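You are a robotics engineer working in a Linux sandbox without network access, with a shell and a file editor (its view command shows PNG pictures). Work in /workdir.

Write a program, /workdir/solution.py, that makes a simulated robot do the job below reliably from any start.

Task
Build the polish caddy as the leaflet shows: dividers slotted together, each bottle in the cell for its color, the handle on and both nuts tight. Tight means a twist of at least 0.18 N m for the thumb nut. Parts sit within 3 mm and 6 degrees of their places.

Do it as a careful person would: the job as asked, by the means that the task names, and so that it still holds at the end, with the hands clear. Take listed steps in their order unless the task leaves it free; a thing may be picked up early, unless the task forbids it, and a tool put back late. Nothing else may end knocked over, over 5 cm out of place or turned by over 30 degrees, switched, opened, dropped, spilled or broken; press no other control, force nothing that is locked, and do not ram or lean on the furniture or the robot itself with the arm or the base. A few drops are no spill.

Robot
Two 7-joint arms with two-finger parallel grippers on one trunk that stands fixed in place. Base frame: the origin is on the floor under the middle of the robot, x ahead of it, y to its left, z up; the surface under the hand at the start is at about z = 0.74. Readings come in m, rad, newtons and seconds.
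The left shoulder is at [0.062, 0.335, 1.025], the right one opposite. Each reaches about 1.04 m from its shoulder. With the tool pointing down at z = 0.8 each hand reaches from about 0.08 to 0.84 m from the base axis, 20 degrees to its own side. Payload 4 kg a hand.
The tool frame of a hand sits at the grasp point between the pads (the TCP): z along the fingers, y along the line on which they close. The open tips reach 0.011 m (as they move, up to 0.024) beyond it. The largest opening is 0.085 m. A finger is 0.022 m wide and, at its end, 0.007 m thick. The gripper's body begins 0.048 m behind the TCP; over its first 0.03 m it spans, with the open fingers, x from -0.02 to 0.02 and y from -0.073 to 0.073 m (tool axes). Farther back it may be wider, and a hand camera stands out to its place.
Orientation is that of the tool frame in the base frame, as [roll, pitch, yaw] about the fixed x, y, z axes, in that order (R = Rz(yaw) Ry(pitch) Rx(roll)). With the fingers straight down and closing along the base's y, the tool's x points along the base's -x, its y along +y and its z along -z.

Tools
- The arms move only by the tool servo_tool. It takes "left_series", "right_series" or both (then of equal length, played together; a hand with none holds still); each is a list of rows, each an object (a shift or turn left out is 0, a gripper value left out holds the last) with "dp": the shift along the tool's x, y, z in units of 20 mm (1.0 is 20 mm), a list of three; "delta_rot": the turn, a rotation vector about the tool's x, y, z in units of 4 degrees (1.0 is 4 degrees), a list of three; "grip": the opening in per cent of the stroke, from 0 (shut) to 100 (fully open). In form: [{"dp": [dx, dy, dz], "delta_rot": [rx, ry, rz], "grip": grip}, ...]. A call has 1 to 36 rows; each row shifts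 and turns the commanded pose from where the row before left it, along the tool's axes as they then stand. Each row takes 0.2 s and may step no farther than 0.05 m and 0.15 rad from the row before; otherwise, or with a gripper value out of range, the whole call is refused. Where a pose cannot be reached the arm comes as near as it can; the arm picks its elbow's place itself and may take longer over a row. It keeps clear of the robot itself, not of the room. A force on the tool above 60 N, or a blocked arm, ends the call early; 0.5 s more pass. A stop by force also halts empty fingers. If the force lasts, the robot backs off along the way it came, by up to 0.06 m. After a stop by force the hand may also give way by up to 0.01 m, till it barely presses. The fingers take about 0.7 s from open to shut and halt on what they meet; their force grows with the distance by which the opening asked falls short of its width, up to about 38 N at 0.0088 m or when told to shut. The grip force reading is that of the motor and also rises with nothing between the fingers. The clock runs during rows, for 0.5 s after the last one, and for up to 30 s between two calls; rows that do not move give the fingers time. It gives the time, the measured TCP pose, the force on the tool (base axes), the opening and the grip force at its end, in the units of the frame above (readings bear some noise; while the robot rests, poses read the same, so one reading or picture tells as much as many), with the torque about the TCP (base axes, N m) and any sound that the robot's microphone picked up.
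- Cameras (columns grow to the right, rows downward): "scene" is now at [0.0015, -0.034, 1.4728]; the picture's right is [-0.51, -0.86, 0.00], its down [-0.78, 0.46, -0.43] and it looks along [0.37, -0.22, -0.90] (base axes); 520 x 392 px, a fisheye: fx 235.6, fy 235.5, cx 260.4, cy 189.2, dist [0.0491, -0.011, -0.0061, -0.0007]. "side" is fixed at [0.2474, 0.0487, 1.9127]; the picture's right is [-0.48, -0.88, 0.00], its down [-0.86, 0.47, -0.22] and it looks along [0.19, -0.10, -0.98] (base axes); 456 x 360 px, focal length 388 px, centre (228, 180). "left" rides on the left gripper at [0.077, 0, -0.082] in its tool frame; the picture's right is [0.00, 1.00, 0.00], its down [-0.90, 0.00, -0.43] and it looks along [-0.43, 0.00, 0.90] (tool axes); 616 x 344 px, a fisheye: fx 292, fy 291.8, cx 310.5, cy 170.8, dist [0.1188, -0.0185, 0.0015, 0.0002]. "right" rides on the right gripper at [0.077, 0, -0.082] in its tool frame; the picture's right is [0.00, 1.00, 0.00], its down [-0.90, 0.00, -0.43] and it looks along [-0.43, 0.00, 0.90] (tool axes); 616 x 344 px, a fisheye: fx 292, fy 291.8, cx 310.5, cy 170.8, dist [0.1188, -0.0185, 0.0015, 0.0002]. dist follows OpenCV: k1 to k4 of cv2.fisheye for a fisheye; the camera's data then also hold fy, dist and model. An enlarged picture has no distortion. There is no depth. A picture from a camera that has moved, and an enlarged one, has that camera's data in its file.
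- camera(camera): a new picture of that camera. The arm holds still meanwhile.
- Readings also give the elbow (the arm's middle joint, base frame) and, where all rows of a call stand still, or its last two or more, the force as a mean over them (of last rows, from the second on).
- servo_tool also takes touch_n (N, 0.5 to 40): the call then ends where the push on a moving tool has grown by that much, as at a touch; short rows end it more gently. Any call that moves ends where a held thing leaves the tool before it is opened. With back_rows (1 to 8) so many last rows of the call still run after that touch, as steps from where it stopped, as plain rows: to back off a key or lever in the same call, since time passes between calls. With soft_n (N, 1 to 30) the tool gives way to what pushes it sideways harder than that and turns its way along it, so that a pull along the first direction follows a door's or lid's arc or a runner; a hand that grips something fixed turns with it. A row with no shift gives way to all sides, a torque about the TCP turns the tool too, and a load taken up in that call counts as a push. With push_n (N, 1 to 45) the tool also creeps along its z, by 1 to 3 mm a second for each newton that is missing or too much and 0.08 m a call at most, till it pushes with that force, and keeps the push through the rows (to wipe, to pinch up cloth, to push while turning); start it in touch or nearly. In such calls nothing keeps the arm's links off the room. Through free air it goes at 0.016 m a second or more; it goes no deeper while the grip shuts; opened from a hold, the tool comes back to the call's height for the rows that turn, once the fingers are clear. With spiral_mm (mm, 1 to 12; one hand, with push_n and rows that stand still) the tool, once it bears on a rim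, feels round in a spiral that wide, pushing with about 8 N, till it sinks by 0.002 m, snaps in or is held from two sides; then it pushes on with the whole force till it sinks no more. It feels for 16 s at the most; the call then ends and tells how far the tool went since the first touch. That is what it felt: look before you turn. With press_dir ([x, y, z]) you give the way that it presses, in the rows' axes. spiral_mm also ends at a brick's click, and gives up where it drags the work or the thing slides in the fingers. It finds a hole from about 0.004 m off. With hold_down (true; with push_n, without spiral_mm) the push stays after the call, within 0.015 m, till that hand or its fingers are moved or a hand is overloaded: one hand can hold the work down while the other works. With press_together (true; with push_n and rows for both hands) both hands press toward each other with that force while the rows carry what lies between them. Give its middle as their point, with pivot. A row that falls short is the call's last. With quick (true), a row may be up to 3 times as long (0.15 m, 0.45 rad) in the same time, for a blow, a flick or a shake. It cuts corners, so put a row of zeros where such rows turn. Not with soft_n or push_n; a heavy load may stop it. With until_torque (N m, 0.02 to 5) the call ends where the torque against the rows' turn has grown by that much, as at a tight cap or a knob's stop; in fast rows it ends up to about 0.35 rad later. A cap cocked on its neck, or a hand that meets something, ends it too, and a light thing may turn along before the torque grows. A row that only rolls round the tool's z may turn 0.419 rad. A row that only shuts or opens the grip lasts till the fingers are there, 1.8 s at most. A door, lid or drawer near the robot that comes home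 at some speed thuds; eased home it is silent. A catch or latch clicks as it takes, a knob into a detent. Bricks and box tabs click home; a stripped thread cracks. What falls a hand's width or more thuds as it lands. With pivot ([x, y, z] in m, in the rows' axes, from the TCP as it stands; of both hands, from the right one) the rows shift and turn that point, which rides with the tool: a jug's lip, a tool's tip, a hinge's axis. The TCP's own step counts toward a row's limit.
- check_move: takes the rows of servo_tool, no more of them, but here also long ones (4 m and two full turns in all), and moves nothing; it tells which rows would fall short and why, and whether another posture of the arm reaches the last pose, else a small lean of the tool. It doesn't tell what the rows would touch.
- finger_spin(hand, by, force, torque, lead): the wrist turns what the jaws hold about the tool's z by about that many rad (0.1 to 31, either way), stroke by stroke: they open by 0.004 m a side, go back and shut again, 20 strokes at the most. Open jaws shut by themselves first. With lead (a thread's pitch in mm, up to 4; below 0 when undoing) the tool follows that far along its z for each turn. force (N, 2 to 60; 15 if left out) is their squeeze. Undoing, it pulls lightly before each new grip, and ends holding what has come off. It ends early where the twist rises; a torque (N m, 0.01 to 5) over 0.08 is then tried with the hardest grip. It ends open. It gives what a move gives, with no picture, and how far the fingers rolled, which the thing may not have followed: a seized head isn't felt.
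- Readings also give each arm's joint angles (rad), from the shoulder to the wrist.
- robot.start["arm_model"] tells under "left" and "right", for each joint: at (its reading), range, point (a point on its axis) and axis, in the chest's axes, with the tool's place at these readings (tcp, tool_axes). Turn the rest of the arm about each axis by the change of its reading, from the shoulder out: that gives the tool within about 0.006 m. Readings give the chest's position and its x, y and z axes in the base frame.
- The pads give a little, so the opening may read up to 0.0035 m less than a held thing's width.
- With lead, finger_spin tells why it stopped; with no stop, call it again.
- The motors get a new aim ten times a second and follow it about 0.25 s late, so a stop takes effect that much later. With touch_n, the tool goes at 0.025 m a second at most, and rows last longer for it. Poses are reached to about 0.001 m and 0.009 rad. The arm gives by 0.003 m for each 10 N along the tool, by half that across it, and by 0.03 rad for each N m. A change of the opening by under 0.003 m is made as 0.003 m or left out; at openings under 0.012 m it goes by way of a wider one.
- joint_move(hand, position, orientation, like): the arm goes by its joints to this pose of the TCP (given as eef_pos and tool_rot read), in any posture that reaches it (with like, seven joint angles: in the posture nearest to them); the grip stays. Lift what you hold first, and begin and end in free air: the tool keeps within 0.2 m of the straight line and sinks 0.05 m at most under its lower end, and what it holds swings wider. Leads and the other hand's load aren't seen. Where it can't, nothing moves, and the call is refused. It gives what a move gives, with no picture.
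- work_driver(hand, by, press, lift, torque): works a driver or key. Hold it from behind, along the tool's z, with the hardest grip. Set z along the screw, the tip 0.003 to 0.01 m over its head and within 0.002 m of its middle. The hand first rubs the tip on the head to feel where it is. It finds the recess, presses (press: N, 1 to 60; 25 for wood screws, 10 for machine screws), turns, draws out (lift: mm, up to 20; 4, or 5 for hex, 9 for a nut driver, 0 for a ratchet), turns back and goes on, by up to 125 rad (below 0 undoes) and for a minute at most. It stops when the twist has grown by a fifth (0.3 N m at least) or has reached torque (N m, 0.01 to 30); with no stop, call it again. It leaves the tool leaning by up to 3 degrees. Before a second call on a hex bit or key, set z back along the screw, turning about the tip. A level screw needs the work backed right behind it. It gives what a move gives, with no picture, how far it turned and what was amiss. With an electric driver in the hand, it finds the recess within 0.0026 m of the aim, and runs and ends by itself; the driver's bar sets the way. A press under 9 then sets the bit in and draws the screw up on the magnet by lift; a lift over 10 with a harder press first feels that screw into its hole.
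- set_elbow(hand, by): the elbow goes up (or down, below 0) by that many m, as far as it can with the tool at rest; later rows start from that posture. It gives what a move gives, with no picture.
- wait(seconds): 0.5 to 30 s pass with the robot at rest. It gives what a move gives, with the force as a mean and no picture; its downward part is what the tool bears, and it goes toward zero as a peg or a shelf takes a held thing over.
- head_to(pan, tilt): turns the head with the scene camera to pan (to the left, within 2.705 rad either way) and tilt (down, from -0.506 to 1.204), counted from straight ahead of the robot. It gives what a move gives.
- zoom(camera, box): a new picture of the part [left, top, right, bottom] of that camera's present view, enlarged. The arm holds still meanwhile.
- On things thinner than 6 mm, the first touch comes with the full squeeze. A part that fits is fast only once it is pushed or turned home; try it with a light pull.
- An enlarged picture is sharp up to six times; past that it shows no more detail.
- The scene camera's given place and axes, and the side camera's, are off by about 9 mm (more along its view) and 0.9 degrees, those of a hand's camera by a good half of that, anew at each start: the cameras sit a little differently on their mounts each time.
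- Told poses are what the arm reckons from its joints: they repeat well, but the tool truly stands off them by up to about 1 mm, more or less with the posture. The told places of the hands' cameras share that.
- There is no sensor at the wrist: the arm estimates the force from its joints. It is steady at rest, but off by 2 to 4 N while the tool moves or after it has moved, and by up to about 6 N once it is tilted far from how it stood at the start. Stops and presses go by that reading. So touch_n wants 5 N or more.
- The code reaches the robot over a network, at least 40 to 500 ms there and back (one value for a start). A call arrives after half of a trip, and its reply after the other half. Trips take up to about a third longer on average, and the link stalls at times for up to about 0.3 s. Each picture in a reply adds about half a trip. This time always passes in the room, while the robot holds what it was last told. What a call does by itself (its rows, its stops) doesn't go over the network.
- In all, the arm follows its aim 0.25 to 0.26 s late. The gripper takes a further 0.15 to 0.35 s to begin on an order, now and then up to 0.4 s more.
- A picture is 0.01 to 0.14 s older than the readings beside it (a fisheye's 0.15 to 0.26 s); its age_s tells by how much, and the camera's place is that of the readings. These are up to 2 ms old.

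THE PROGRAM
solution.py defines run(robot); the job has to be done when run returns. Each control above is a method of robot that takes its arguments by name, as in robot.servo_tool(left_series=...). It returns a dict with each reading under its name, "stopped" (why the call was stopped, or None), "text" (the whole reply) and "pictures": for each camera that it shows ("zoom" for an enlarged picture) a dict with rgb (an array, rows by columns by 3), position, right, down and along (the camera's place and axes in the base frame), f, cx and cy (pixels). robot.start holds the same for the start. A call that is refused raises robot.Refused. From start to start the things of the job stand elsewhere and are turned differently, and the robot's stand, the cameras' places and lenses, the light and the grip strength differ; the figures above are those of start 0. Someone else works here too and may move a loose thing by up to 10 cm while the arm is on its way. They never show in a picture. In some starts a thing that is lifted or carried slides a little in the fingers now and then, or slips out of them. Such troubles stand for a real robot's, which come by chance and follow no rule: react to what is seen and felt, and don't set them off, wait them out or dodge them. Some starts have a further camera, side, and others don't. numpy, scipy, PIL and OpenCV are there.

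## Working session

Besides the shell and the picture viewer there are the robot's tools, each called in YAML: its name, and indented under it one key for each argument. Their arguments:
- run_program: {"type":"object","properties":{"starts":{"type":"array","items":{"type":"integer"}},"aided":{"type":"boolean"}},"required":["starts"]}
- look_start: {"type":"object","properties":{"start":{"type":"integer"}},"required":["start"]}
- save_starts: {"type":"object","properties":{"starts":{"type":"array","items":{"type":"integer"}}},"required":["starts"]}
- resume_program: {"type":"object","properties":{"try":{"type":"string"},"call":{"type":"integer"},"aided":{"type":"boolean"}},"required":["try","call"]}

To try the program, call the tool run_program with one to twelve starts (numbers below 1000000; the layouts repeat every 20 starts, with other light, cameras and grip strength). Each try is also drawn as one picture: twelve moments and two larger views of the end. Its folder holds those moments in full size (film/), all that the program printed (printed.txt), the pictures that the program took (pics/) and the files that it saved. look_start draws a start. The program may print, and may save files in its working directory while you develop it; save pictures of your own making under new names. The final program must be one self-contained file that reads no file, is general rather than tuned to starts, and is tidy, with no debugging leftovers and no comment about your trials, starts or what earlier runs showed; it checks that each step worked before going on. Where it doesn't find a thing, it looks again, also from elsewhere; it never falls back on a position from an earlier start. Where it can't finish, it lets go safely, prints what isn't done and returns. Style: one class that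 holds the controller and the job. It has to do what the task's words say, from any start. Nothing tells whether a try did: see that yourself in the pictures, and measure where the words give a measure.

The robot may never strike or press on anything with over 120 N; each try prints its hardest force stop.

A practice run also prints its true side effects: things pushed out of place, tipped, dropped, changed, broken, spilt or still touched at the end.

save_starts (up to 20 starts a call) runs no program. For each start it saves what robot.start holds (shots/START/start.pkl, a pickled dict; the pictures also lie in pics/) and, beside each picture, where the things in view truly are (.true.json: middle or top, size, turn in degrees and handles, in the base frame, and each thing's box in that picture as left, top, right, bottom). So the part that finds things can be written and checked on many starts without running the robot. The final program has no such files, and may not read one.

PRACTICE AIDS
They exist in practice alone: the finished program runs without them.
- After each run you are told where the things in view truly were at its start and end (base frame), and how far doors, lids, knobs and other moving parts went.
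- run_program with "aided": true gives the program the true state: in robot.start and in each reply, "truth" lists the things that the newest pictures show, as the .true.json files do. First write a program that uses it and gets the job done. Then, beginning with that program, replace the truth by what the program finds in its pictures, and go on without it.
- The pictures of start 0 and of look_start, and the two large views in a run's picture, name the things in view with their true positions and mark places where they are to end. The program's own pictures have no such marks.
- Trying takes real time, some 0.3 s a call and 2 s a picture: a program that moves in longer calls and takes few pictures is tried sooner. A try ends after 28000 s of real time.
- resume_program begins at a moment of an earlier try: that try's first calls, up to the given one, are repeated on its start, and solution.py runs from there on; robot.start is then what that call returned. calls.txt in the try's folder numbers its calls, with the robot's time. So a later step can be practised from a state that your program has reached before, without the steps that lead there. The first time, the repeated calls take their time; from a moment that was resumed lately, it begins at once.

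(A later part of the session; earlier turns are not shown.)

```bash
cd /workdir && cat src/c_move.py src/d_fit.py
```

```text
class CaddyBuilder:
    def __init__(self, robot):
        self.robot, self.state = robot, robot.start
        self.base = make_thing("base", base_pieces(), spins(30, np.pi))
        self.rack = make_thing("rack", rack_pieces(), spins(30, np.pi, -np.pi))
        self.strip = make_thing("handle's stand", strip_pieces(), spins(45, np.pi))
        self.leaflet = make_thing("leaflet", leaflet_pieces(), spins(24, 120 * DEG, -150 * DEG))
        self.parts = make_parts(self.rack, self.strip)
        self.things, self.held, self.settled = {}, {}, True
        self.lenses = dict(robot.start["pictures"])
        self.mounts = {hand: np.linalg.inv(self.tool(hand)) @ camera_pose(self.lenses[hand]) for hand in HANDS}
        self.mounts["scene"] = pose()
        self.shoulders, self.senses = {}, {}
        for hand in HANDS:
            arm = robot.start["arm_model"][hand]
            self.shoulders[hand] = np.add(arm["point"][1], robot.start["chest position"])
            self.senses[hand] = -np.sign(np.dot(arm["axis"][6], arm["tool_axes"][2]))

    # ---- Moving the arms ----

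    def call(self, control, **arguments):
        reply = getattr(self.robot, control)(**arguments)
        self.settled = control in ("wait", "zoom", "camera")
        if "left_eef_pos" in reply:
            self.state = reply
            for hand, grip in self.held.items():
                grip.part.pose = self.tool(hand) @ grip.hold
        return reply

    def tool(self, hand):
        return pose(self.state[hand + "_eef_pos"], Rotation.from_euler("xyz", self.state[hand + "_tool_rot"]).as_matrix())

    def outward(self, hand, tool):
        """From the shoulder to the wrist."""
        return place(tool, (0, 0, -WRIST)) - self.shoulders[hand]

    def twist(self, hand, tool):
        """Roughly the angle of the last joint at this pose."""
        return wrap(attitude(tool)[0] - bearing(self.outward(hand, tool)))

    def reaches(self, hand, tool):
        span = self.outward(hand, tool)
        length = np.linalg.norm(span)
        if not 0.26 < length < UPPER_ARM + FOREARM - 0.018:
            return False
        slope = np.arcsin(span[2] / length) - np.arccos((length ** 2 + FOREARM ** 2 - UPPER_ARM ** 2) / (2 * length * FOREARM))
        forearm = np.r_[np.cos(slope) * span[:2] / np.hypot(*span[:2]), np.sin(slope)]
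        return forearm @ tool[:3, 2] > np.cos(108 * DEG)

    def within_reach(self, hand, tool):
        """This pose, drawn toward the shoulder as far as needed."""
        for _ in range(50):
            if self.reaches(hand, tool):
                break
            span = self.outward(hand, tool) * (1, 1, 0)
            tool = pose(span * (-0.01 if np.linalg.norm(span) > 0.3 else 0.01) / np.linalg.norm(span)) @ tool
        return tool

    def follow(self, hand, poses, stride=0.045, **options):
        """Leads the tool straight from pose to pose; tells whether nothing stopped it."""
        marks = [self.tool(hand)]
        for goal in poses:
            start, step = marks[-1], between(marks[-1], goal)
            count = int(max(np.linalg.norm(step[:3]) / stride, np.linalg.norm(step[3:]) / 0.145)) + 1
            marks += [start @ pose(*np.split(step * k / count, 2)) for k in range(1, count + 1)]
        steps = [between(a, b) for a, b in zip(marks, marks[1:])]
        rows = [{"dp": (step[:3] / 0.02).tolist(), "delta_rot": (step[3:] / (4 * DEG)).tolist()} for step in steps]
        for first in range(0, len(rows), 36):
            if self.call("servo_tool", **{hand + "_series": rows[first:first + 36]}, **options)["stopped"]:
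                return False
        return True

    def move(self, hand, goal, stride=0.03, **options):
        return self.follow(hand, [goal], stride, **options)

    def swing(self, hand, goal):
        """Poses from here to the goal: the wrist goes round the shoulder, and the last joint stays in its range."""
        def polar(tool):
            span = self.outward(hand, tool)
            return np.r_[np.hypot(*span[:2]), bearing(span), span[2], self.twist(hand, tool), attitude(tool)[1]]

        start, end = polar(self.tool(hand)), polar(goal)
        joint = self.senses[hand] * self.state[hand + "_joint angles"][6]
        start[3] = joint + wrap(start[3] - joint)
        change = end - start
        way = np.linalg.norm(change[:3] * (1, max(start[0], end[0]), 1))
        count = int(max(way / 0.04, (abs(change[1] + change[3]) + np.linalg.norm(change[4:])) / 0.135)) + 2
        return [stance(self.shoulders[hand] + (radius * np.cos(side), radius * np.sin(side), height), side + twist, lean)
                @ pose((0, 0, WRIST)) for radius, side, height, twist, *lean in np.linspace(start, end, count)]

    def grip(self, hand, width):
        """Drives the fingers to an opening and gives the one that they reach."""
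        rows = [{"grip": float(np.clip(width / STROKE * 100, 0, 100))}]
        return self.call("servo_tool", **{hand + "_series": rows})[hand + "_width"]

    def vantage(self, hand, point, side, tilt, distance):
        """The tool pose from which the hand's camera looks at a point, from a side (a bearing) and tilted off the vertical."""
        toward = np.array([np.cos(side) * np.sin(tilt), np.sin(side) * np.sin(tilt), np.cos(tilt)])
        squint = np.arccos(self.mounts[hand][2, 2])
        tool = stance((0, 0, 0), side, (tilt - squint) * np.array([-np.sin(side), np.cos(side), 0]))
        return self.within_reach(hand, pose(point + distance * toward - place(tool, self.mounts[hand][:3, 3])) @ tool)

    def rest_pose(self, hand):
        """Beside the work, with the camera on the middle of the table."""
        middle = np.array([0.5, -0.05, TABLE])
        away = np.array([0.38, 0.6 if hand == "left" else -0.62, 1.15]) - middle
        return self.vantage(hand, middle, bearing(away), np.arccos(away[2] / np.linalg.norm(away)), np.linalg.norm(away))

    def terrain(self, without, margins):
        """Height maps in mm of everything but one thing, grown by each of these margins."""
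        heights = relief([thing for thing in self.things.values() if thing is not without], MAP_X, MAP_Y) / MM
        return [widen(np.uint8(np.minimum(heights + (heights > 0) * margin / 2, 255)), margin) for margin in margins]

    @staticmethod
    def headroom(heights, points):
        """How far the lowest of these points stays above a height map."""
        cells = np.clip((points[:, :2] - (MAP_X[0], MAP_Y[0])) / MM, 0, np.subtract(heights.shape, 1)).astype(int)
        return (points[:, 2] - TABLE - heights[cells[:, 0], cells[:, 1]] * MM).min()

    def skyline(self, without=None):
        """A height map to stay above when under way: over any bottle, and over the handle until that is found."""
        return np.maximum(self.terrain(without, [25])[0], 80 if self.strip.name in self.things else 150)

    def travel(self, hand, goal):
        """Straight up, over everything in the way and straight down to the goal; tells whether the hand got there."""
        grip = self.held.get(hand)
        points = hand_cloud(round(self.state[hand + "_width"], 3))
        if grip:
            points = np.vstack([points, place(grip.hold, cloud(grip.part.pieces, 4 * MM))])
        heights, path = self.skyline(grip and grip.part), self.swing(hand, goal)
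        level = max(tool[2, 3] - self.headroom(heights, place(tool, points)) for tool in path) + 8 * MM
        path = [self.within_reach(hand, lifted(tool, max(level - tool[2, 3], 0))) for tool in path]
        return ((level < self.tool(hand)[2, 3] or self.move(hand, path[0])) and self.follow(hand, path[1:])
                and (level < goal[2, 3] or self.move(hand, goal)) and self.is_at(hand, goal))

    def is_at(self, hand, goal):
        return (np.abs(between(self.tool(hand), goal)) < play(12, 4)).all()

    def rest(self, hand):
        """Takes a hand out of the way, with its elbow up and, if empty, its fingers out of its camera's sight."""
        goal = self.rest_pose(hand)
        if not self.is_at(hand, goal):
            self.travel(hand, goal)
        if abs(self.state[hand + "_joint angles"][2]) > 40 * DEG and self.tool(hand)[2, 3] > goal[2, 3] - 0.05:
            side = bearing(self.outward(hand, goal)) * (1 if hand == "right" else -1)
            self.call("joint_move", hand=hand, position=goal[:3, 3].tolist(),
                      orientation=Rotation.from_matrix(goal[:3, :3]).as_euler("xyz").tolist(),
                      like=[side, 0.4, 0, 1.3, 0, 1.3, self.senses[hand] * self.twist(hand, goal)])
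        if hand not in self.held and self.state[hand + "_width"] < STROKE - 5 * MM:
            self.grip(hand, STROKE)

    # ---- Taking pictures ----

    def camera(self, name):
        return (camera_pose(self.lenses[name]) if name == "scene" else self.tool(name)) @ self.mounts[name]

    def look(self, name, points, margin):
        """An enlarged picture of these points and of this much around them."""
        if not self.settled:
            self.call("wait", seconds=0.5)
        lens = self.lenses[name]
        local = place(np.linalg.inv(self.camera(name)), np.reshape(points, (-1, 3)))
        aside = np.maximum(np.linalg.norm(local[:, :2], axis=1, keepdims=True), 1e-9)
        angle = np.minimum(np.arctan2(aside, local[:, 2:]), 1.3)
        angle *= 1 + (lens.get("dist", 0) * angle ** np.array([2, 4, 6, 8])).sum(1, keepdims=True)
        uv = (lens["cx"], lens["cy"]) + lens["f"] * angle * local[:, :2] / aside
        border, size = lens["f"] * margin / np.linalg.norm(local, axis=1, keepdims=True), np.array(lens["rgb"].shape[1::-1])
        low, high = np.clip([(uv - border).min(0), (uv + border).max(0)], 0, size)
        span = int(np.clip((high - low).max(), size[0] / 7, size[1]))
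        corner = np.clip(np.round((low + high - span) / 2), 0, size - span).astype(int)
        picture = self.call("zoom", camera=name, box=[*corner.tolist(), *(corner + span).tolist()])["pictures"]["zoom"]
        return Record(name=name, rgb=picture["rgb"], f=picture["f"], centre=np.array([picture["cx"], picture["cy"]]),
                      blur=max(1.0, picture["f"] / lens["f"] / 6), pose=self.camera(name), play=play(3, 0.3), mount=None, likenesses={},
                      arms=[Record(pose=self.tool(hand), pieces=gripper_pieces(self.state[hand + "_width"])) for hand in HANDS])

    # ---- Fitting models to pictures ----

    @staticmethod
    def pixels(view, points):
        """Picture positions and depths of base-frame points."""
        local = (np.asarray(points) - view.pose[:3, 3]) @ view.pose[:3, :3]
        return view.centre + view.f * local[..., :2] / np.maximum(local[..., 2:], 1e-3), local[..., 2]

    @staticmethod
    def sample(image, uv):
        uv = np.asarray(uv, np.float32)
        return cv2.remap(image, uv[..., 0], uv[..., 1], cv2.INTER_LINEAR, borderMode=cv2.BORDER_REPLICATE)

    @staticmethod
    def tint(rgb):
        """Two hue measures and a damped brightness; their steps depend little on light and shadow."""
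        return np.log(np.maximum(rgb, 0) + 12) @ TINT

    def solids(self, view, things):
        """The pieces of these things that reach into the picture."""
        found, size = [], view.rgb.shape[1::-1]
        for thing in things:
            for part in thing.pieces:
                uv, depth = self.pixels(view, place(thing.pose, part.points))
                low, high = uv.min(0), uv.max(0)
                if depth.max() > 0.01 and (high > 0).all() and (low < size).all():
                    found.append(Record(thing=thing, part=part, uv=uv, depth=depth, low=low, high=high))
        return found

    @staticmethod
    def nearest(view, uv, solids):
        """For each picture point the index of the solid seen there (-1 for the table) and its depth."""
        rays = np.c_[(uv - view.centre) / view.f, np.ones(len(uv))]
        depth = (TABLE - 2 * MM - view.pose[2, 3]) / np.minimum(rays @ view.pose[2, :3], -1e-3)
        index = np.full(len(uv), -1)
        for k, solid in enumerate(solids):
            close = np.flatnonzero(((uv >= solid.low) & (uv <= solid.high)).all(1))
            if len(close):
                planes = solid.part.planes @ np.linalg.inv(solid.thing.pose) @ view.pose
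                slope = rays[close] @ planes[:, :3].T
                cut = -planes[:, 3] / np.where(np.abs(slope) < 1e-9, 1e-9, slope)
                enter = np.where(slope < 0, cut, 0).max(1)
                hit = (enter > 0.01) & (enter < np.minimum(np.where(slope < 0, np.inf, cut).min(1), depth[close]))
                depth[close[hit]], index[close[hit]] = enter[hit], k
        return index, depth

    def outline(self, view, things, scenery):
        """Visible points on the outlines of the things, with normals and the step in tint to expect."""
        solids = self.solids(view, things + scenery + view.arms)
        size, rows = np.array(view.rgb.shape[1::-1]), []
        for k, solid in enumerate(solids):
            owner = [i for i, thing in enumerate(things) if thing is solid.thing]
            if not owner or solid.depth.min() < 0.01:
                continue
            ring = cv2.convexHull(solid.uv.astype(np.float32), returnPoints=False)[:, 0]
            a, b = ring, np.roll(ring, -1)
            sides = solid.uv[b] - solid.uv[a]
            lengths = np.linalg.norm(sides, axis=1) + 1e-9
            marks = np.r_[0, np.cumsum(lengths)]
            at = np.arange(1, marks[-1], min(4.0, marks[-1] / 24))
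            side = np.searchsorted(marks, at, "right") - 1
            share = ((at - marks[side]) / lengths[side])[:, None]
            uv = solid.uv[a[side]] + share * sides[side]
            near, far = (1 - share) / solid.depth[a[side], None], share / solid.depth[b[side], None]
            points = (near * solid.part.points[a[side]] + far * solid.part.points[b[side]]) / (near + far)
            normals = sides[side] @ [[0, -1], [1, 0]] / lengths[side, None]
            row = np.c_[points, uv, normals, np.tile([owner[0], k], (len(at), 1)), 1 / (near + far)]
            rows.append(row[((uv > 4) & (uv < size - 5)).all(1)])
        rows = np.vstack(rows + [np.zeros((0, 10))])
        uv, normals, own = rows[:, 3:5], rows[:, 5:7], rows[:, 8].astype(int)
        index, depth = self.nearest(view, np.vstack([uv + d * normals for d in (-1, 1.5, 4)]), solids)
        inner, outer, beyond = index.reshape(3, -1)
        trust = np.where(depth.reshape(3, -1)[1] - rows[:, 9] < 3 * MM, 0.2, 1.0)  # edges in contact lie in shadow
        stuffs = np.array([solid.part.stuff for solid in solids] + ["table"])
        tints = self.tint(np.array([COLOURS[stuff] for stuff in stuffs], float))
        step = tints[outer] - tints[own]
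        keep = (inner == own) & (stuffs[outer] == stuffs[beyond]) & (stuffs[outer] != "robot")
        keep &= np.linalg.norm(step, axis=1) > 0.06
        return Record(points=rows[keep, :3], uv=uv[keep], normals=normals[keep], step=step[keep],
                      owner=rows[keep, 7].astype(int), trust=trust[keep], view=view)

    def profiles(self, edge, things, reach):
        """How well the picture shows the expected step at each offset along the outline's normals."""
        view = edge.view
        depth = np.median(self.pixels(view, self.spots(edge, things))[1])
        stride = max(0.5, reach * view.f / depth / 20)
        count = int(max(reach * view.f / depth, 2.5) / stride)
        width = max(view.blur, 0.8 * stride) / stride
        margin = int(3 * width) + 1
        offsets = np.arange(-count - margin, count + margin + 1) * stride
        image = cv2.GaussianBlur(view.rgb.astype(np.float32), (0, 0), max(0.6, 0.5 * stride))
        colours = self.sample(image, edge.uv[:, None] + edge.normals[:, None] * offsets[:, None])
        wanted = edge.step / (edge.step ** 2).sum(1, keepdims=True)
        level = np.einsum("nsc,nc->ns", self.tint(colours), wanted)
        response = gaussian_filter1d(level, width, axis=1, order=1) * width * np.sqrt(2 * np.pi)
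        return offsets[margin:-margin], response[:, margin:-margin]

    @staticmethod
    def spots(edge, things):
        poses = np.array([thing.pose for thing in things])[edge.owner]
        return np.einsum("nij,nj->ni", poses[:, :3, :3], edge.points) + poses[:, :3, 3]

    def slopes(self, edge, things):
        """Outline points in the base frame, their pixels, and how a shift moves those along the normals."""
        view, spots = edge.view, self.spots(edge, things)
        uv, depth = self.pixels(view, spots)
        lean = -(edge.normals * (uv - view.centre)).sum(1)
        return spots, uv, np.c_[edge.normals * view.f, lean] / depth[:, None] @ view.pose[:3, :3].T

    @staticmethod
    def leverage(frame, spots, slopes):
        """Pixel motion for each of the six small motions of a frame."""
        return np.hstack([slopes @ frame[:3, :3], np.cross(spots - frame[:3, 3], slopes) @ frame[:3, :3]])

    def match(self, edge, things, reach):
        """Sets, for each outline point, the picture edge that it belongs to and that edge's strength."""
        offsets, response = self.profiles(edge, things, reach)
        peak = (response[:, 1:-1] >= response[:, :-2]) & (response[:, 1:-1] > response[:, 2:])
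        merit = peak * np.minimum(response[:, 1:-1], 0.8) * (1 - 0.5 * (offsets[1:-1] / offsets[-1]) ** 2)
        best, rows = merit.argmax(1) + 1, np.arange(len(merit))
        before, top, after = (response[rows, best + k] for k in (-1, 0, 1))
        shift = np.clip(0.5 * (before - after) / np.minimum(before - 2 * top + after, -1e-9), -1, 1)
        edge.target = edge.uv + edge.normals * (offsets[best] + shift * (offsets[1] - offsets[0]))[:, None]
        edge.strength = np.clip(merit[rows, best - 1] / 0.3 - 0.3, 0, 1)

    def fit(self, views, things, scenery, reaches, mounts=()):
        """Moves things and views (and camera mounts) within their play until the outlines lie on the pictures' edges.

        Leaves in each thing the number of its outline points in view and the share of them that are matched.
        """
        items = things + views + list(mounts)
        starts = [item.pose.copy() for item in items]
        stiffness = np.concatenate([1 / np.maximum(item.play, 1e-7) ** 2 for item in items])
        own = np.zeros((len(items), 6))
        for reach in reaches:
            edges = [edge for edge in (self.outline(view, things, scenery) for view in views) if len(edge.uv)]
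            for edge in edges:
                self.match(edge, things, reach)
            for loosen in (1.0, 0.6, 0.35, 0.35):
                matrix, pull = np.diag(stiffness), -stiffness * own.ravel()
                for edge in edges:
                    spots, uv, slopes = self.slopes(edge, things)
                    scale = np.linalg.norm(slopes, axis=1)
                    edge.miss = ((edge.target - uv) * edge.normals).sum(1)
                    edge.noise = np.hypot(0.5 * edge.view.blur, 0.1 * MM * scale)
                    spread = np.hypot(edge.noise, 0.4 * loosen * reach * scale)
                    weight = edge.trust * edge.strength / (3 * spread) ** 2 / (1 + (edge.miss / spread) ** 2) ** 2
                    jacobian = np.zeros((len(uv), len(items), 6))
                    for k, item in enumerate(items):
                        if k < len(things):
                            jacobian[:, k] = self.leverage(item.pose, spots, slopes) * (edge.owner == k)[:, None]
                        elif item is edge.view or item is edge.view.mount:
                            jacobian[:, k] = -self.leverage(edge.view.pose, spots, slopes)
                    jacobian = jacobian.reshape(len(uv), -1)
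                    matrix += jacobian.T @ (jacobian * weight[:, None])
                    pull += jacobian.T @ (edge.miss * weight)
                own += np.linalg.solve(matrix, pull).reshape(-1, 6)
                for item, start, motion in zip(items, starts, own):
                    shared = sum(own[k] for k, other in enumerate(items) if other is getattr(item, "mount", None))
                    item.pose = start @ pose(*np.split(motion + shared, 2))
        for k, thing in enumerate(things):
            trust = [edge.trust * (edge.owner == k) for edge in edges]
            good = [edge.strength * (np.abs(edge.miss) < 3 * edge.noise) for edge in edges]
            thing.seen = sum(t.sum() for t in trust)
            thing.match = sum(t @ g for t, g in zip(trust, good)) / max(thing.seen, 1)
        return edges
```

```bash
cd /workdir && cat src/e_find.py src/f_survey.py src/g_plan.py
```

```text
    # ---- Finding things on the table ----

    def balance(self, view):
        """Notes where a picture could show the table, and its tints as under even, white light."""
        uv = np.stack(np.meshgrid(*map(np.arange, view.rgb.shape[1::-1])), 2)
        rays = np.dstack([(uv - view.centre) / view.f, np.ones(uv.shape[:2])]) @ view.pose[:3, :3].T
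        spots = view.pose[:2, 3] + rays[..., :2] * (TABLE - view.pose[2, 3]) / np.minimum(rays[..., 2:], -1e-3)
        view.ground = ((spots > (GRID_X[0] - 0.04, GRID_Y[0])) & (spots < (GRID_X[-1], GRID_Y[-1]))).all(2)
        middle = np.clip((spots - (0.55, -0.1)) / (0.35, 0.65), -1, 1)
        uv = uv[5::10, 5::10].reshape(-1, 2)
        bare = self.nearest(view, uv, self.solids(view, list(self.things.values()) + view.arms))[0] < 0
        bare &= (np.abs(middle[uv[:, 1], uv[:, 0]]) < 1).all(1)
        u, v = uv[bare if bare.sum() > 40 else slice(None)].T
        rgb = cv2.GaussianBlur(view.rgb, (0, 0), 0.8) + 1.0
        rgb *= 140 / np.median(rgb[v, u], axis=0)
        terms = np.dstack([np.ones(rgb.shape[:2]), middle, middle ** 2, middle.prod(2)])
        light, slope = np.log(rgb[v, u] / 140), np.zeros(6)
        for _ in range(6):
            weighted = terms[v, u].T / (1 + (((light.T - terms[v, u] @ slope) / 0.1) ** 2).mean(0)) ** 2
            slope = np.linalg.solve(weighted @ terms[v, u] + 3 * np.eye(6), weighted @ light.mean(1))
        view.tints = np.float32(self.tint(rgb / np.exp(np.clip(terms @ slope, -0.3, 0.3))[..., None]))

    def likeness(self, view, stuff):
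        """For each pixel, how much it looks like this material and unlike the table."""
        if not view.likenesses:
            self.balance(view)
        if stuff not in view.likenesses:
            rivals = ["table"] + ["walnut"] * (stuff in ("red", "orange", "brass"))
            own, *rivals = ((view.tints - self.tint(np.array(COLOURS[name], float))) ** 2 for name in [stuff] + rivals)
            nearer = np.min([(rival - own) @ np.array([0.12, 0.08, 0.03]) ** -2 for rival in rivals], axis=0)
            alike = np.float32(np.exp(-0.5 * own @ np.array([0.35, 0.16, 0.16]) ** -2) * (0.5 + 0.5 * np.tanh(nearer / 4)))
            view.likenesses[stuff] = cv2.morphologyEx(alike, cv2.MORPH_CLOSE, np.ones((31, 31))) if stuff == "paper" else alike
        return view.likenesses[stuff]

    def evidence(self, view, stuff, others):
        """The likeness to a material where the table could be seen in the picture, and a mask of those pixels."""
        covered = np.zeros(view.rgb.shape[:2], np.uint8)
        for solid in self.solids(view, others + view.arms):
            if solid.depth.min() > 0.01:
                cv2.fillConvexPoly(covered, cv2.convexHull(np.int32(solid.uv)), 1)
        likeness = self.likeness(view, stuff)
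        clear = np.float32(np.pad((view.ground * (1 - widen(covered, 1)))[1:-1, 1:-1], 1))
        return np.dstack([likeness * clear, clear])

    def peaks(self, views, evidence, clouds, hull, postures, free):
        """Poses on the table at which the points of each material meet its colour in the pictures."""
        pad, layers, found = 64, {}, []

        def layer(stuff, level):
            """The mean likeness in all views over the grid at one height."""
            if (stuff, level) not in layers:
                grid = np.stack(np.broadcast_arrays(GRID_X[:, None], GRID_Y, TABLE + level * CELL), 2)
                total = sum(self.sample(image, self.pixels(view, grid)[0]) for view, image in zip(views, evidence[stuff]))
                layers[stuff, level] = np.pad(total[..., 0] / np.maximum(total[..., 1], 1), pad, "edge")
            return layers[stuff, level]

        def agreement(stuff, marks):
            marks = marks[::len(marks) // 64 + 1] + (pad, pad, 0)
            return sum(layer(stuff, level)[i:i + len(GRID_X), j:j + len(GRID_Y)] for i, j, level in marks) / len(marks)

        for posture in postures:
            marks = {stuff: np.round(place(posture, points) / CELL).astype(int) for stuff, points in clouds.items()}
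            hidden = np.zeros((2 * pad, 2 * pad), np.uint8)  # the table under and behind the thing
            cv2.fillConvexPoly(hidden, cv2.convexHull(np.int32(place(posture, hull) @ [[0, 1], [1, 0], [0, 0.7]] / CELL + pad)), 1)
            around = np.pad(np.argwhere(widen(hidden, 5) > widen(hidden, 2)) - pad, ((0, 0), (0, 1)))
            scores = [np.maximum(agreement(stuff, points) - 1.5 * agreement(stuff, around), 0) for stuff, points in marks.items()]
            score = free * np.prod(scores, axis=0) ** (1 / len(scores))
            tops = np.argwhere((score >= cv2.dilate(score, np.ones((7, 7)))) & (score > 0.1))
            found += [(score[i, j], pose((GRID_X[i], GRID_Y[j], TABLE)) @ posture) for i, j in tops]
        return [frame for _, frame in sorted(found, key=lambda entry: -entry[0])[:80]]

    def contrast(self, views, evidence, clouds, hull, frame):
        """How much more the pictures show the thing's colours inside its outline than round it."""
        inside, outside = np.zeros((2, len(clouds), 2))
        for k, view in enumerate(views):
            uv, depth = self.pixels(view, place(frame, hull))
            if depth.min() > 0.03:
                gap = 7 * MM * view.f / depth.mean() * np.array([(np.cos(a), np.sin(a)) for a in np.arange(8) * np.pi / 4])
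                ring = cv2.convexHull(np.float32(uv[:, None] + gap).reshape(-1, 2))[:, 0]
                marks = np.r_[0, np.cumsum(np.linalg.norm(np.roll(ring, -1, 0) - ring, axis=1))]
                ring = np.stack([np.interp(np.linspace(0, marks[-1], 64), marks[:-1], u, period=marks[-1]) for u in ring.T], 1)
                for j, (stuff, points) in enumerate(clouds.items()):
                    inside[j] += self.sample(evidence[stuff][k], self.pixels(view, place(frame, points))[0][None])[0].mean(0)
                    outside[j] += self.sample(evidence[stuff][k], ring[None])[0].mean(0)
        return np.mean(inside[:, 0] / np.maximum(inside[:, 1], 0.8) - 2 * outside[:, 0] / np.maximum(outside[:, 1], 0.1))

    def assembly(self, thing):
        """A thing as one body with the parts that sit on it."""
        riders = [moved(part.pieces, part.offset) for part in self.parts if part.on is thing]
        return Record(pieces=sum(riders, thing.pieces), pose=thing.pose, play=play((20, 20, 0), (0, 0, 8)))

    def others(self, *things):
        return [other for other in self.things.values() if not any(other is thing or other.on is thing for thing in things)]

    def note(self, thing, frame):
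        """Notes where a thing stands, and with it the parts that sit on it."""
        thing.pose, self.things[thing.name] = frame, thing
        for part in self.parts:
            if part.on is thing:
                self.note(part, frame @ part.offset)

    def settle(self, views, thing, frame, reach):
        """The thing's assembly, fitted to the pictures from this pose on; it slides and turns on the table only."""
        level = flat(frame)
        trial = self.assembly(thing)
        trial.pieces, trial.pose = moved(trial.pieces, np.linalg.inv(level) @ frame), level
        self.fit([Record(**vars(view)) for view in views], [trial], self.others(thing), np.geomspace(reach, 1.5 * MM, 5))
        trial.pose = trial.pose @ np.linalg.inv(level) @ frame
        return trial

    def locate(self, views, thing):
        """Searches the table for a thing and notes it where it fits best; tells whether it is there."""
        others, pieces = self.others(thing), self.assembly(thing).pieces
        clouds = {stuff: cloud([part for part in pieces if part.stuff == stuff], CELL) for stuff in {part.stuff for part in pieces}}
        clouds = {stuff: points[place(thing.postures[0], points)[:, 2] < 0.08] for stuff, points in clouds.items()}
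        clouds = {stuff: np.random.default_rng(0).permutation(points)[:200] for stuff, points in clouds.items()
                  if len(points) > 0.15 * sum(map(len, clouds.values()))}
        hull, evidence = corners(pieces), {stuff: [self.evidence(view, stuff, others) for view in views] for stuff in clouds}
        contrast = partial(self.contrast, views, evidence, clouds, hull)
        frames = self.peaks(views, evidence, clouds, hull, thing.postures, relief(others, GRID_X, GRID_Y) < MM)
        tried, merit, best = [], 0.1, None
        for frame in sorted(frames, key=contrast, reverse=True)[:8]:
            frame = climb(contrast, frame, np.abs(hull).max())
            if merit < 0.3 and all(np.abs(place(frame - other, hull)).max() > 0.008 for other in tried):
                tried.append(frame)
                trial = self.settle(views, thing, frame, 14 * MM)
                if (value := contrast(trial.pose) * trial.match * min(trial.seen / 40, 1)) > merit and trial.match > 0.45:
                    merit, best = value, trial
        if best:
            self.note(thing, best.pose)
        return best is not None

    def confirm(self, views, thing, reach):
        """Tells whether a thing still stands about where it was, and notes its place anew."""
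        trial = self.settle(views, thing, thing.pose, reach)
        if trial.seen > 20 and trial.match > 0.45:
            self.note(thing, trial.pose)
        return trial.seen > 20 and trial.match > 0.45

    # ---- Getting to know the table ----

    def visit(self, hand, point, side, tilt, distance):
        """Takes a hand to a vantage, kept above everything."""
        tool = self.vantage(hand, point, side, tilt, distance)
        room = self.headroom(self.skyline(), place(tool, hand_cloud(STROKE)))
        self.travel(hand, self.within_reach(hand, lifted(tool, max(0.01 - room, 0))))

    def portrait(self, name, thing, margin=0.02):
        return self.look(name, place(thing.pose, corners(self.assembly(thing).pieces)), margin)

    def overview(self):
        """Pictures of the whole table, with both hands out of the way."""
        for hand in HANDS:
            self.rest(hand)
        return ([self.look("scene", (0.54, y, TABLE), 0.36) for y in (0.28, -0.1, -0.48)]
                + [self.look(hand, (0.56, y, TABLE), 0.45) for hand, y in zip(HANDS, (0.05, -0.15))])

    def search(self, views, thing):
        """Finds a thing in these pictures, or else in further ones from over the table."""
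        if self.locate(views, thing):
            return
        self.things = {other.name: other for other in self.others(thing)}
        for hand, x, y in (("right", 0.42, -0.5), ("right", 0.68, -0.3), ("right", 0.42, -0.15),
                           ("left", 0.42, 0.2), ("left", 0.68, 0.05)):
            point = np.array([x, y, TABLE])
            self.visit(hand, point, bearing(point - self.shoulders[hand]) + 100 * DEG * np.sign(y), 20 * DEG, 0.42)
            view = self.look(hand, point, 0.3)
            self.rest(hand)
            if self.locate([view], thing):
                return
        raise RuntimeError(f"the {thing.name} is not to be found")

    def calibrate(self):
        """Finds how the cameras sit on their mounts, from pictures of the base; gives those pictures."""
        views, mounts = [], {name: Record(pose=pose(), play=play(6, 0.6)) for name in HANDS}
        middle = place(self.base.pose, (0, 0, 0.02))
        for hand in HANDS:
            for side, tilt, distance in ((-80, 25, 0.27), (0, 40, 0.34), (80, 25, 0.36)):
                self.visit(hand, middle, bearing(middle - self.shoulders[hand]) + side * DEG, tilt * DEG, distance)
                views.append(self.portrait(hand, self.base, 0.03))
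            self.rest(hand)
            views.append(self.portrait(hand, self.base, 0.03))
        scene, in_scene, base = self.portrait("scene", self.base, 0.04), self.assembly(self.base), self.assembly(self.base)
        scene.play = play(9, 0.9)
        self.fit([scene], [in_scene], [], np.geomspace(14 * MM, MM, 7))
        if in_scene.match < 0.6 or not self.locate(views[1::4] + views[2::4], self.base):
            return None
        base.pose = max((self.base.pose @ turn for turn in spins(2)), key=lambda frame: frame[:3, 0] @ in_scene.pose[:3, 0])
        for view in views:
            view.mount, view.play = mounts[view.name], play(0.5, 0.09)
        self.fit(views, [base], [], np.array([16, 10, 6, 3, 1.5, 0.8]) * MM, mounts.values())
        if min(self.settle([view], self.base, base.pose, 1.5 * MM).match for view in views) < 0.4:
            return None
        self.note(self.base, base.pose)
        scene.pose = base.pose @ np.linalg.inv(in_scene.pose) @ scene.pose
        self.mounts["scene"] = np.linalg.inv(camera_pose(self.lenses["scene"])) @ scene.pose
        for hand in HANDS:
            self.mounts[hand] = self.mounts[hand] @ mounts[hand].pose
        return views + [scene]

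    def lettering(self, view, frame):
        """How much fine print a picture shows on the base's front, if the base stands so; None without a clear sight."""
        face = place(frame, np.stack(np.broadcast_arrays(np.arange(-24, 24, 0.5), -47.5, np.arange(3.5, 11, 0.5)[:, None]), 2) * MM)
        uv, depth = self.pixels(view, face)
        sight = view.pose[:3, 3] - face.mean((0, 1))
        if -frame[:3, 1] @ sight / (sight @ sight) * view.f * MM < 0.5 or (uv < 0).any() or (uv > view.rgb.shape[1::-1]).any():
            return None
        if (self.nearest(view, uv.reshape(-1, 2), self.solids(view, self.others(self.base) + view.arms))[1] < depth.ravel()).mean() > 0.02:
            return None
        level = np.log(self.sample(view.rgb, uv).mean(2) + 12)
        return (level - gaussian_filter1d(level, 5, axis=1))[:, 16:-16].std(0).mean()

    def face_front(self, views):
        """Turns the base's frame so that its FRONT print is at -y."""
        frames = [self.base.pose @ turn for turn in spins(2)]
        for hand, side in ((None, 0), ("left", 130), ("right", -130), ("left", 45), ("right", -45)):
            if hand:
                self.visit(hand, self.base.pose[:3, 3], side * DEG, 45 * DEG, 0.3)
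                views = [self.portrait(hand, self.base)]
                self.rest(hand)
            marks = [[mark for view in views if (mark := self.lettering(view, frame)) is not None] for frame in frames]
            votes = [np.median(seen) - 0.06 if seen else 0 for seen in marks]
            if abs(votes[0] - votes[1]) > 0.025:
                self.note(self.base, frames[np.argmax(votes)])
                self.base.postures = spins(30, np.pi, bearing(self.base.pose[:3, 0]) - np.pi / 2)
                return
        raise RuntimeError("the front of the base cannot be made out")

    def survey(self):
        for hand in HANDS:
            self.rest(hand)
        self.call("head_to", pan=-0.15, tilt=1.0)
        self.call("wait", seconds=0.5)
        self.lenses["scene"] = self.call("camera", camera="scene")["pictures"]["scene"]
        for _ in range(3):
            views = self.overview()[:3]
            for thing in (self.leaflet, self.base):
                self.search(views, thing)
            if portraits := self.calibrate():
                break
        else:
            raise RuntimeError("the cameras do not agree on where the base is")
        views = self.overview()
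        loose = sorted((part for part in self.parts if not part.on), key=lambda part: part.name == "white bottle")
        for thing in [self.leaflet, self.strip, self.rack] + loose:
            self.search(views, thing)
        self.face_front(portraits)
        racks = [self.portrait(name, self.rack) for name in ("scene", "left")]
        same, turned = (self.settle(racks, self.rack, self.rack.pose @ turn, 4 * MM) for turn in spins(2))
        self.note(self.rack, (turned if turned.match > same.match + 0.08 else same).pose)
        self.rack.postures = spins(30, np.pi, bearing(self.rack.pose[:3, 0]) - np.pi / 2)
        first, second = self.parts[-2:]
        if (first.pose - second.pose)[:3, 3] @ self.base.pose[:3, 0] < 0:
            first.pose, second.pose = second.pose, first.pose

    def refresh(self, wanted):
        """Looks whether anything has been moved; the wanted thing has to be found."""
        views = self.overview()
        carried = [self.held[hand].part for hand in HANDS if self.holding(hand)]
        standing = [thing for thing in self.others(self.leaflet, *carried) if not thing.on]
        for thing in [thing for thing in standing if not self.confirm(views, thing, 5 * MM)]:
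            if thing is wanted or thing is self.base:
                self.search(views, thing)
            else:
                self.locate(views, thing)

    # ---- Choosing hands and grasps ----

    def effort(self, hand, tool, maps, width):
        """How awkward a tool pose is; infinite where the hand cannot get."""
        lean, twist = np.linalg.norm(attitude(tool)[1]), abs(self.twist(hand, tool))
        if lean > 56 * DEG or twist > 165 * DEG or not (self.reaches(hand, tool) and self.reaches(hand, lifted(tool, 0.1))):
            return np.inf
        points = place(tool, hand_cloud(round(width, 3)))
        room = max((margin for margin, heights in zip(MARGINS, maps) if self.headroom(heights, points) > 0), default=0)
        stretch = np.linalg.norm(self.outward(hand, tool)) / (UPPER_ARM + FOREARM)
        return (lean / 0.4) ** 2 + (twist / 2.2) ** 4 + 3 * stretch ** 20 + 16 / room if room else np.inf

    def options(self, part, frame, maps, width, sweep=(pose(),)):
        """For each hand and grasp, the least effort to be at a part in this pose, and the symmetry that gives it."""
        found = {}
        for hand in HANDS:
            for k, hold in enumerate(part.grasps):
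                efforts = [max(self.effort(hand, frame @ turn @ swept @ hold, maps, width) for swept in sweep)
                           for turn in part.symmetries]
                found[hand, k] = min(efforts), part.symmetries[np.argmin(efforts)]
        return found

    @staticmethod
    def pair(part, takes, puts):
        """The hand and grasp that suit both ends of a carry best."""
        key = min(takes, key=lambda key: takes[key][0] + puts[key][0])
        return Record(hand=key[0], grasp=part.grasps[key[1]], effort=takes[key][0] + puts[key][0],
                      take=takes[key][1], put=puts[key][1], stop=None)

    def free_spots(self, part, maps):
        """Upright poses for a part on the bare table, nearest to it first."""
        room = int(np.abs(corners(part.pieces)[:, :2]).max() / MM) + 45
        taken = widen(maps[0][::5, ::5], room // 5)
        spots = [(x, y, TABLE) for x in np.arange(0.34, 0.7, 0.04) for y in np.arange(-0.5, 0.35, 0.04)
                 if not taken[int((x - MAP_X[0]) / MM / 5), int((y - MAP_Y[0]) / MM / 5)]]
        return [pose(spot) for spot in sorted(spots, key=lambda spot: np.linalg.norm(spot - part.pose[:3, 3]))]

    def plan(self, part):
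        """How to carry a part to its place; or to a stop on the table, where no one grasp will do."""
        maps = self.terrain(part, MARGINS)
        takes = {(hand, k): (0, pose()) for hand, grip in self.held.items() for k, hold in enumerate(part.grasps) if hold is grip.grasp}
        takes = takes or self.options(part, part.pose, maps, part.opening)
        puts = self.options(part, self.base.pose @ part.goal, maps, part.width + 8 * MM, part.sweep)
        best = self.pair(part, takes, puts)
        if best.effort > 30 and part.kind in ("bottle", "nut"):
            spots = self.free_spots(part, maps)
            for spot in spots[::len(spots) // 20 + 1]:
                stops = self.options(part, spot, maps, part.opening)
                plan = self.pair(part, takes, stops)
                plan.stop, plan.effort = spot, plan.effort + self.pair(part, stops, puts).effort + 10
                best = min(best, plan, key=lambda plan: plan.effort)
        if best.effort == np.inf:
            raise RuntimeError(f"no hand can take the {part.name} to its place")
        return best
```

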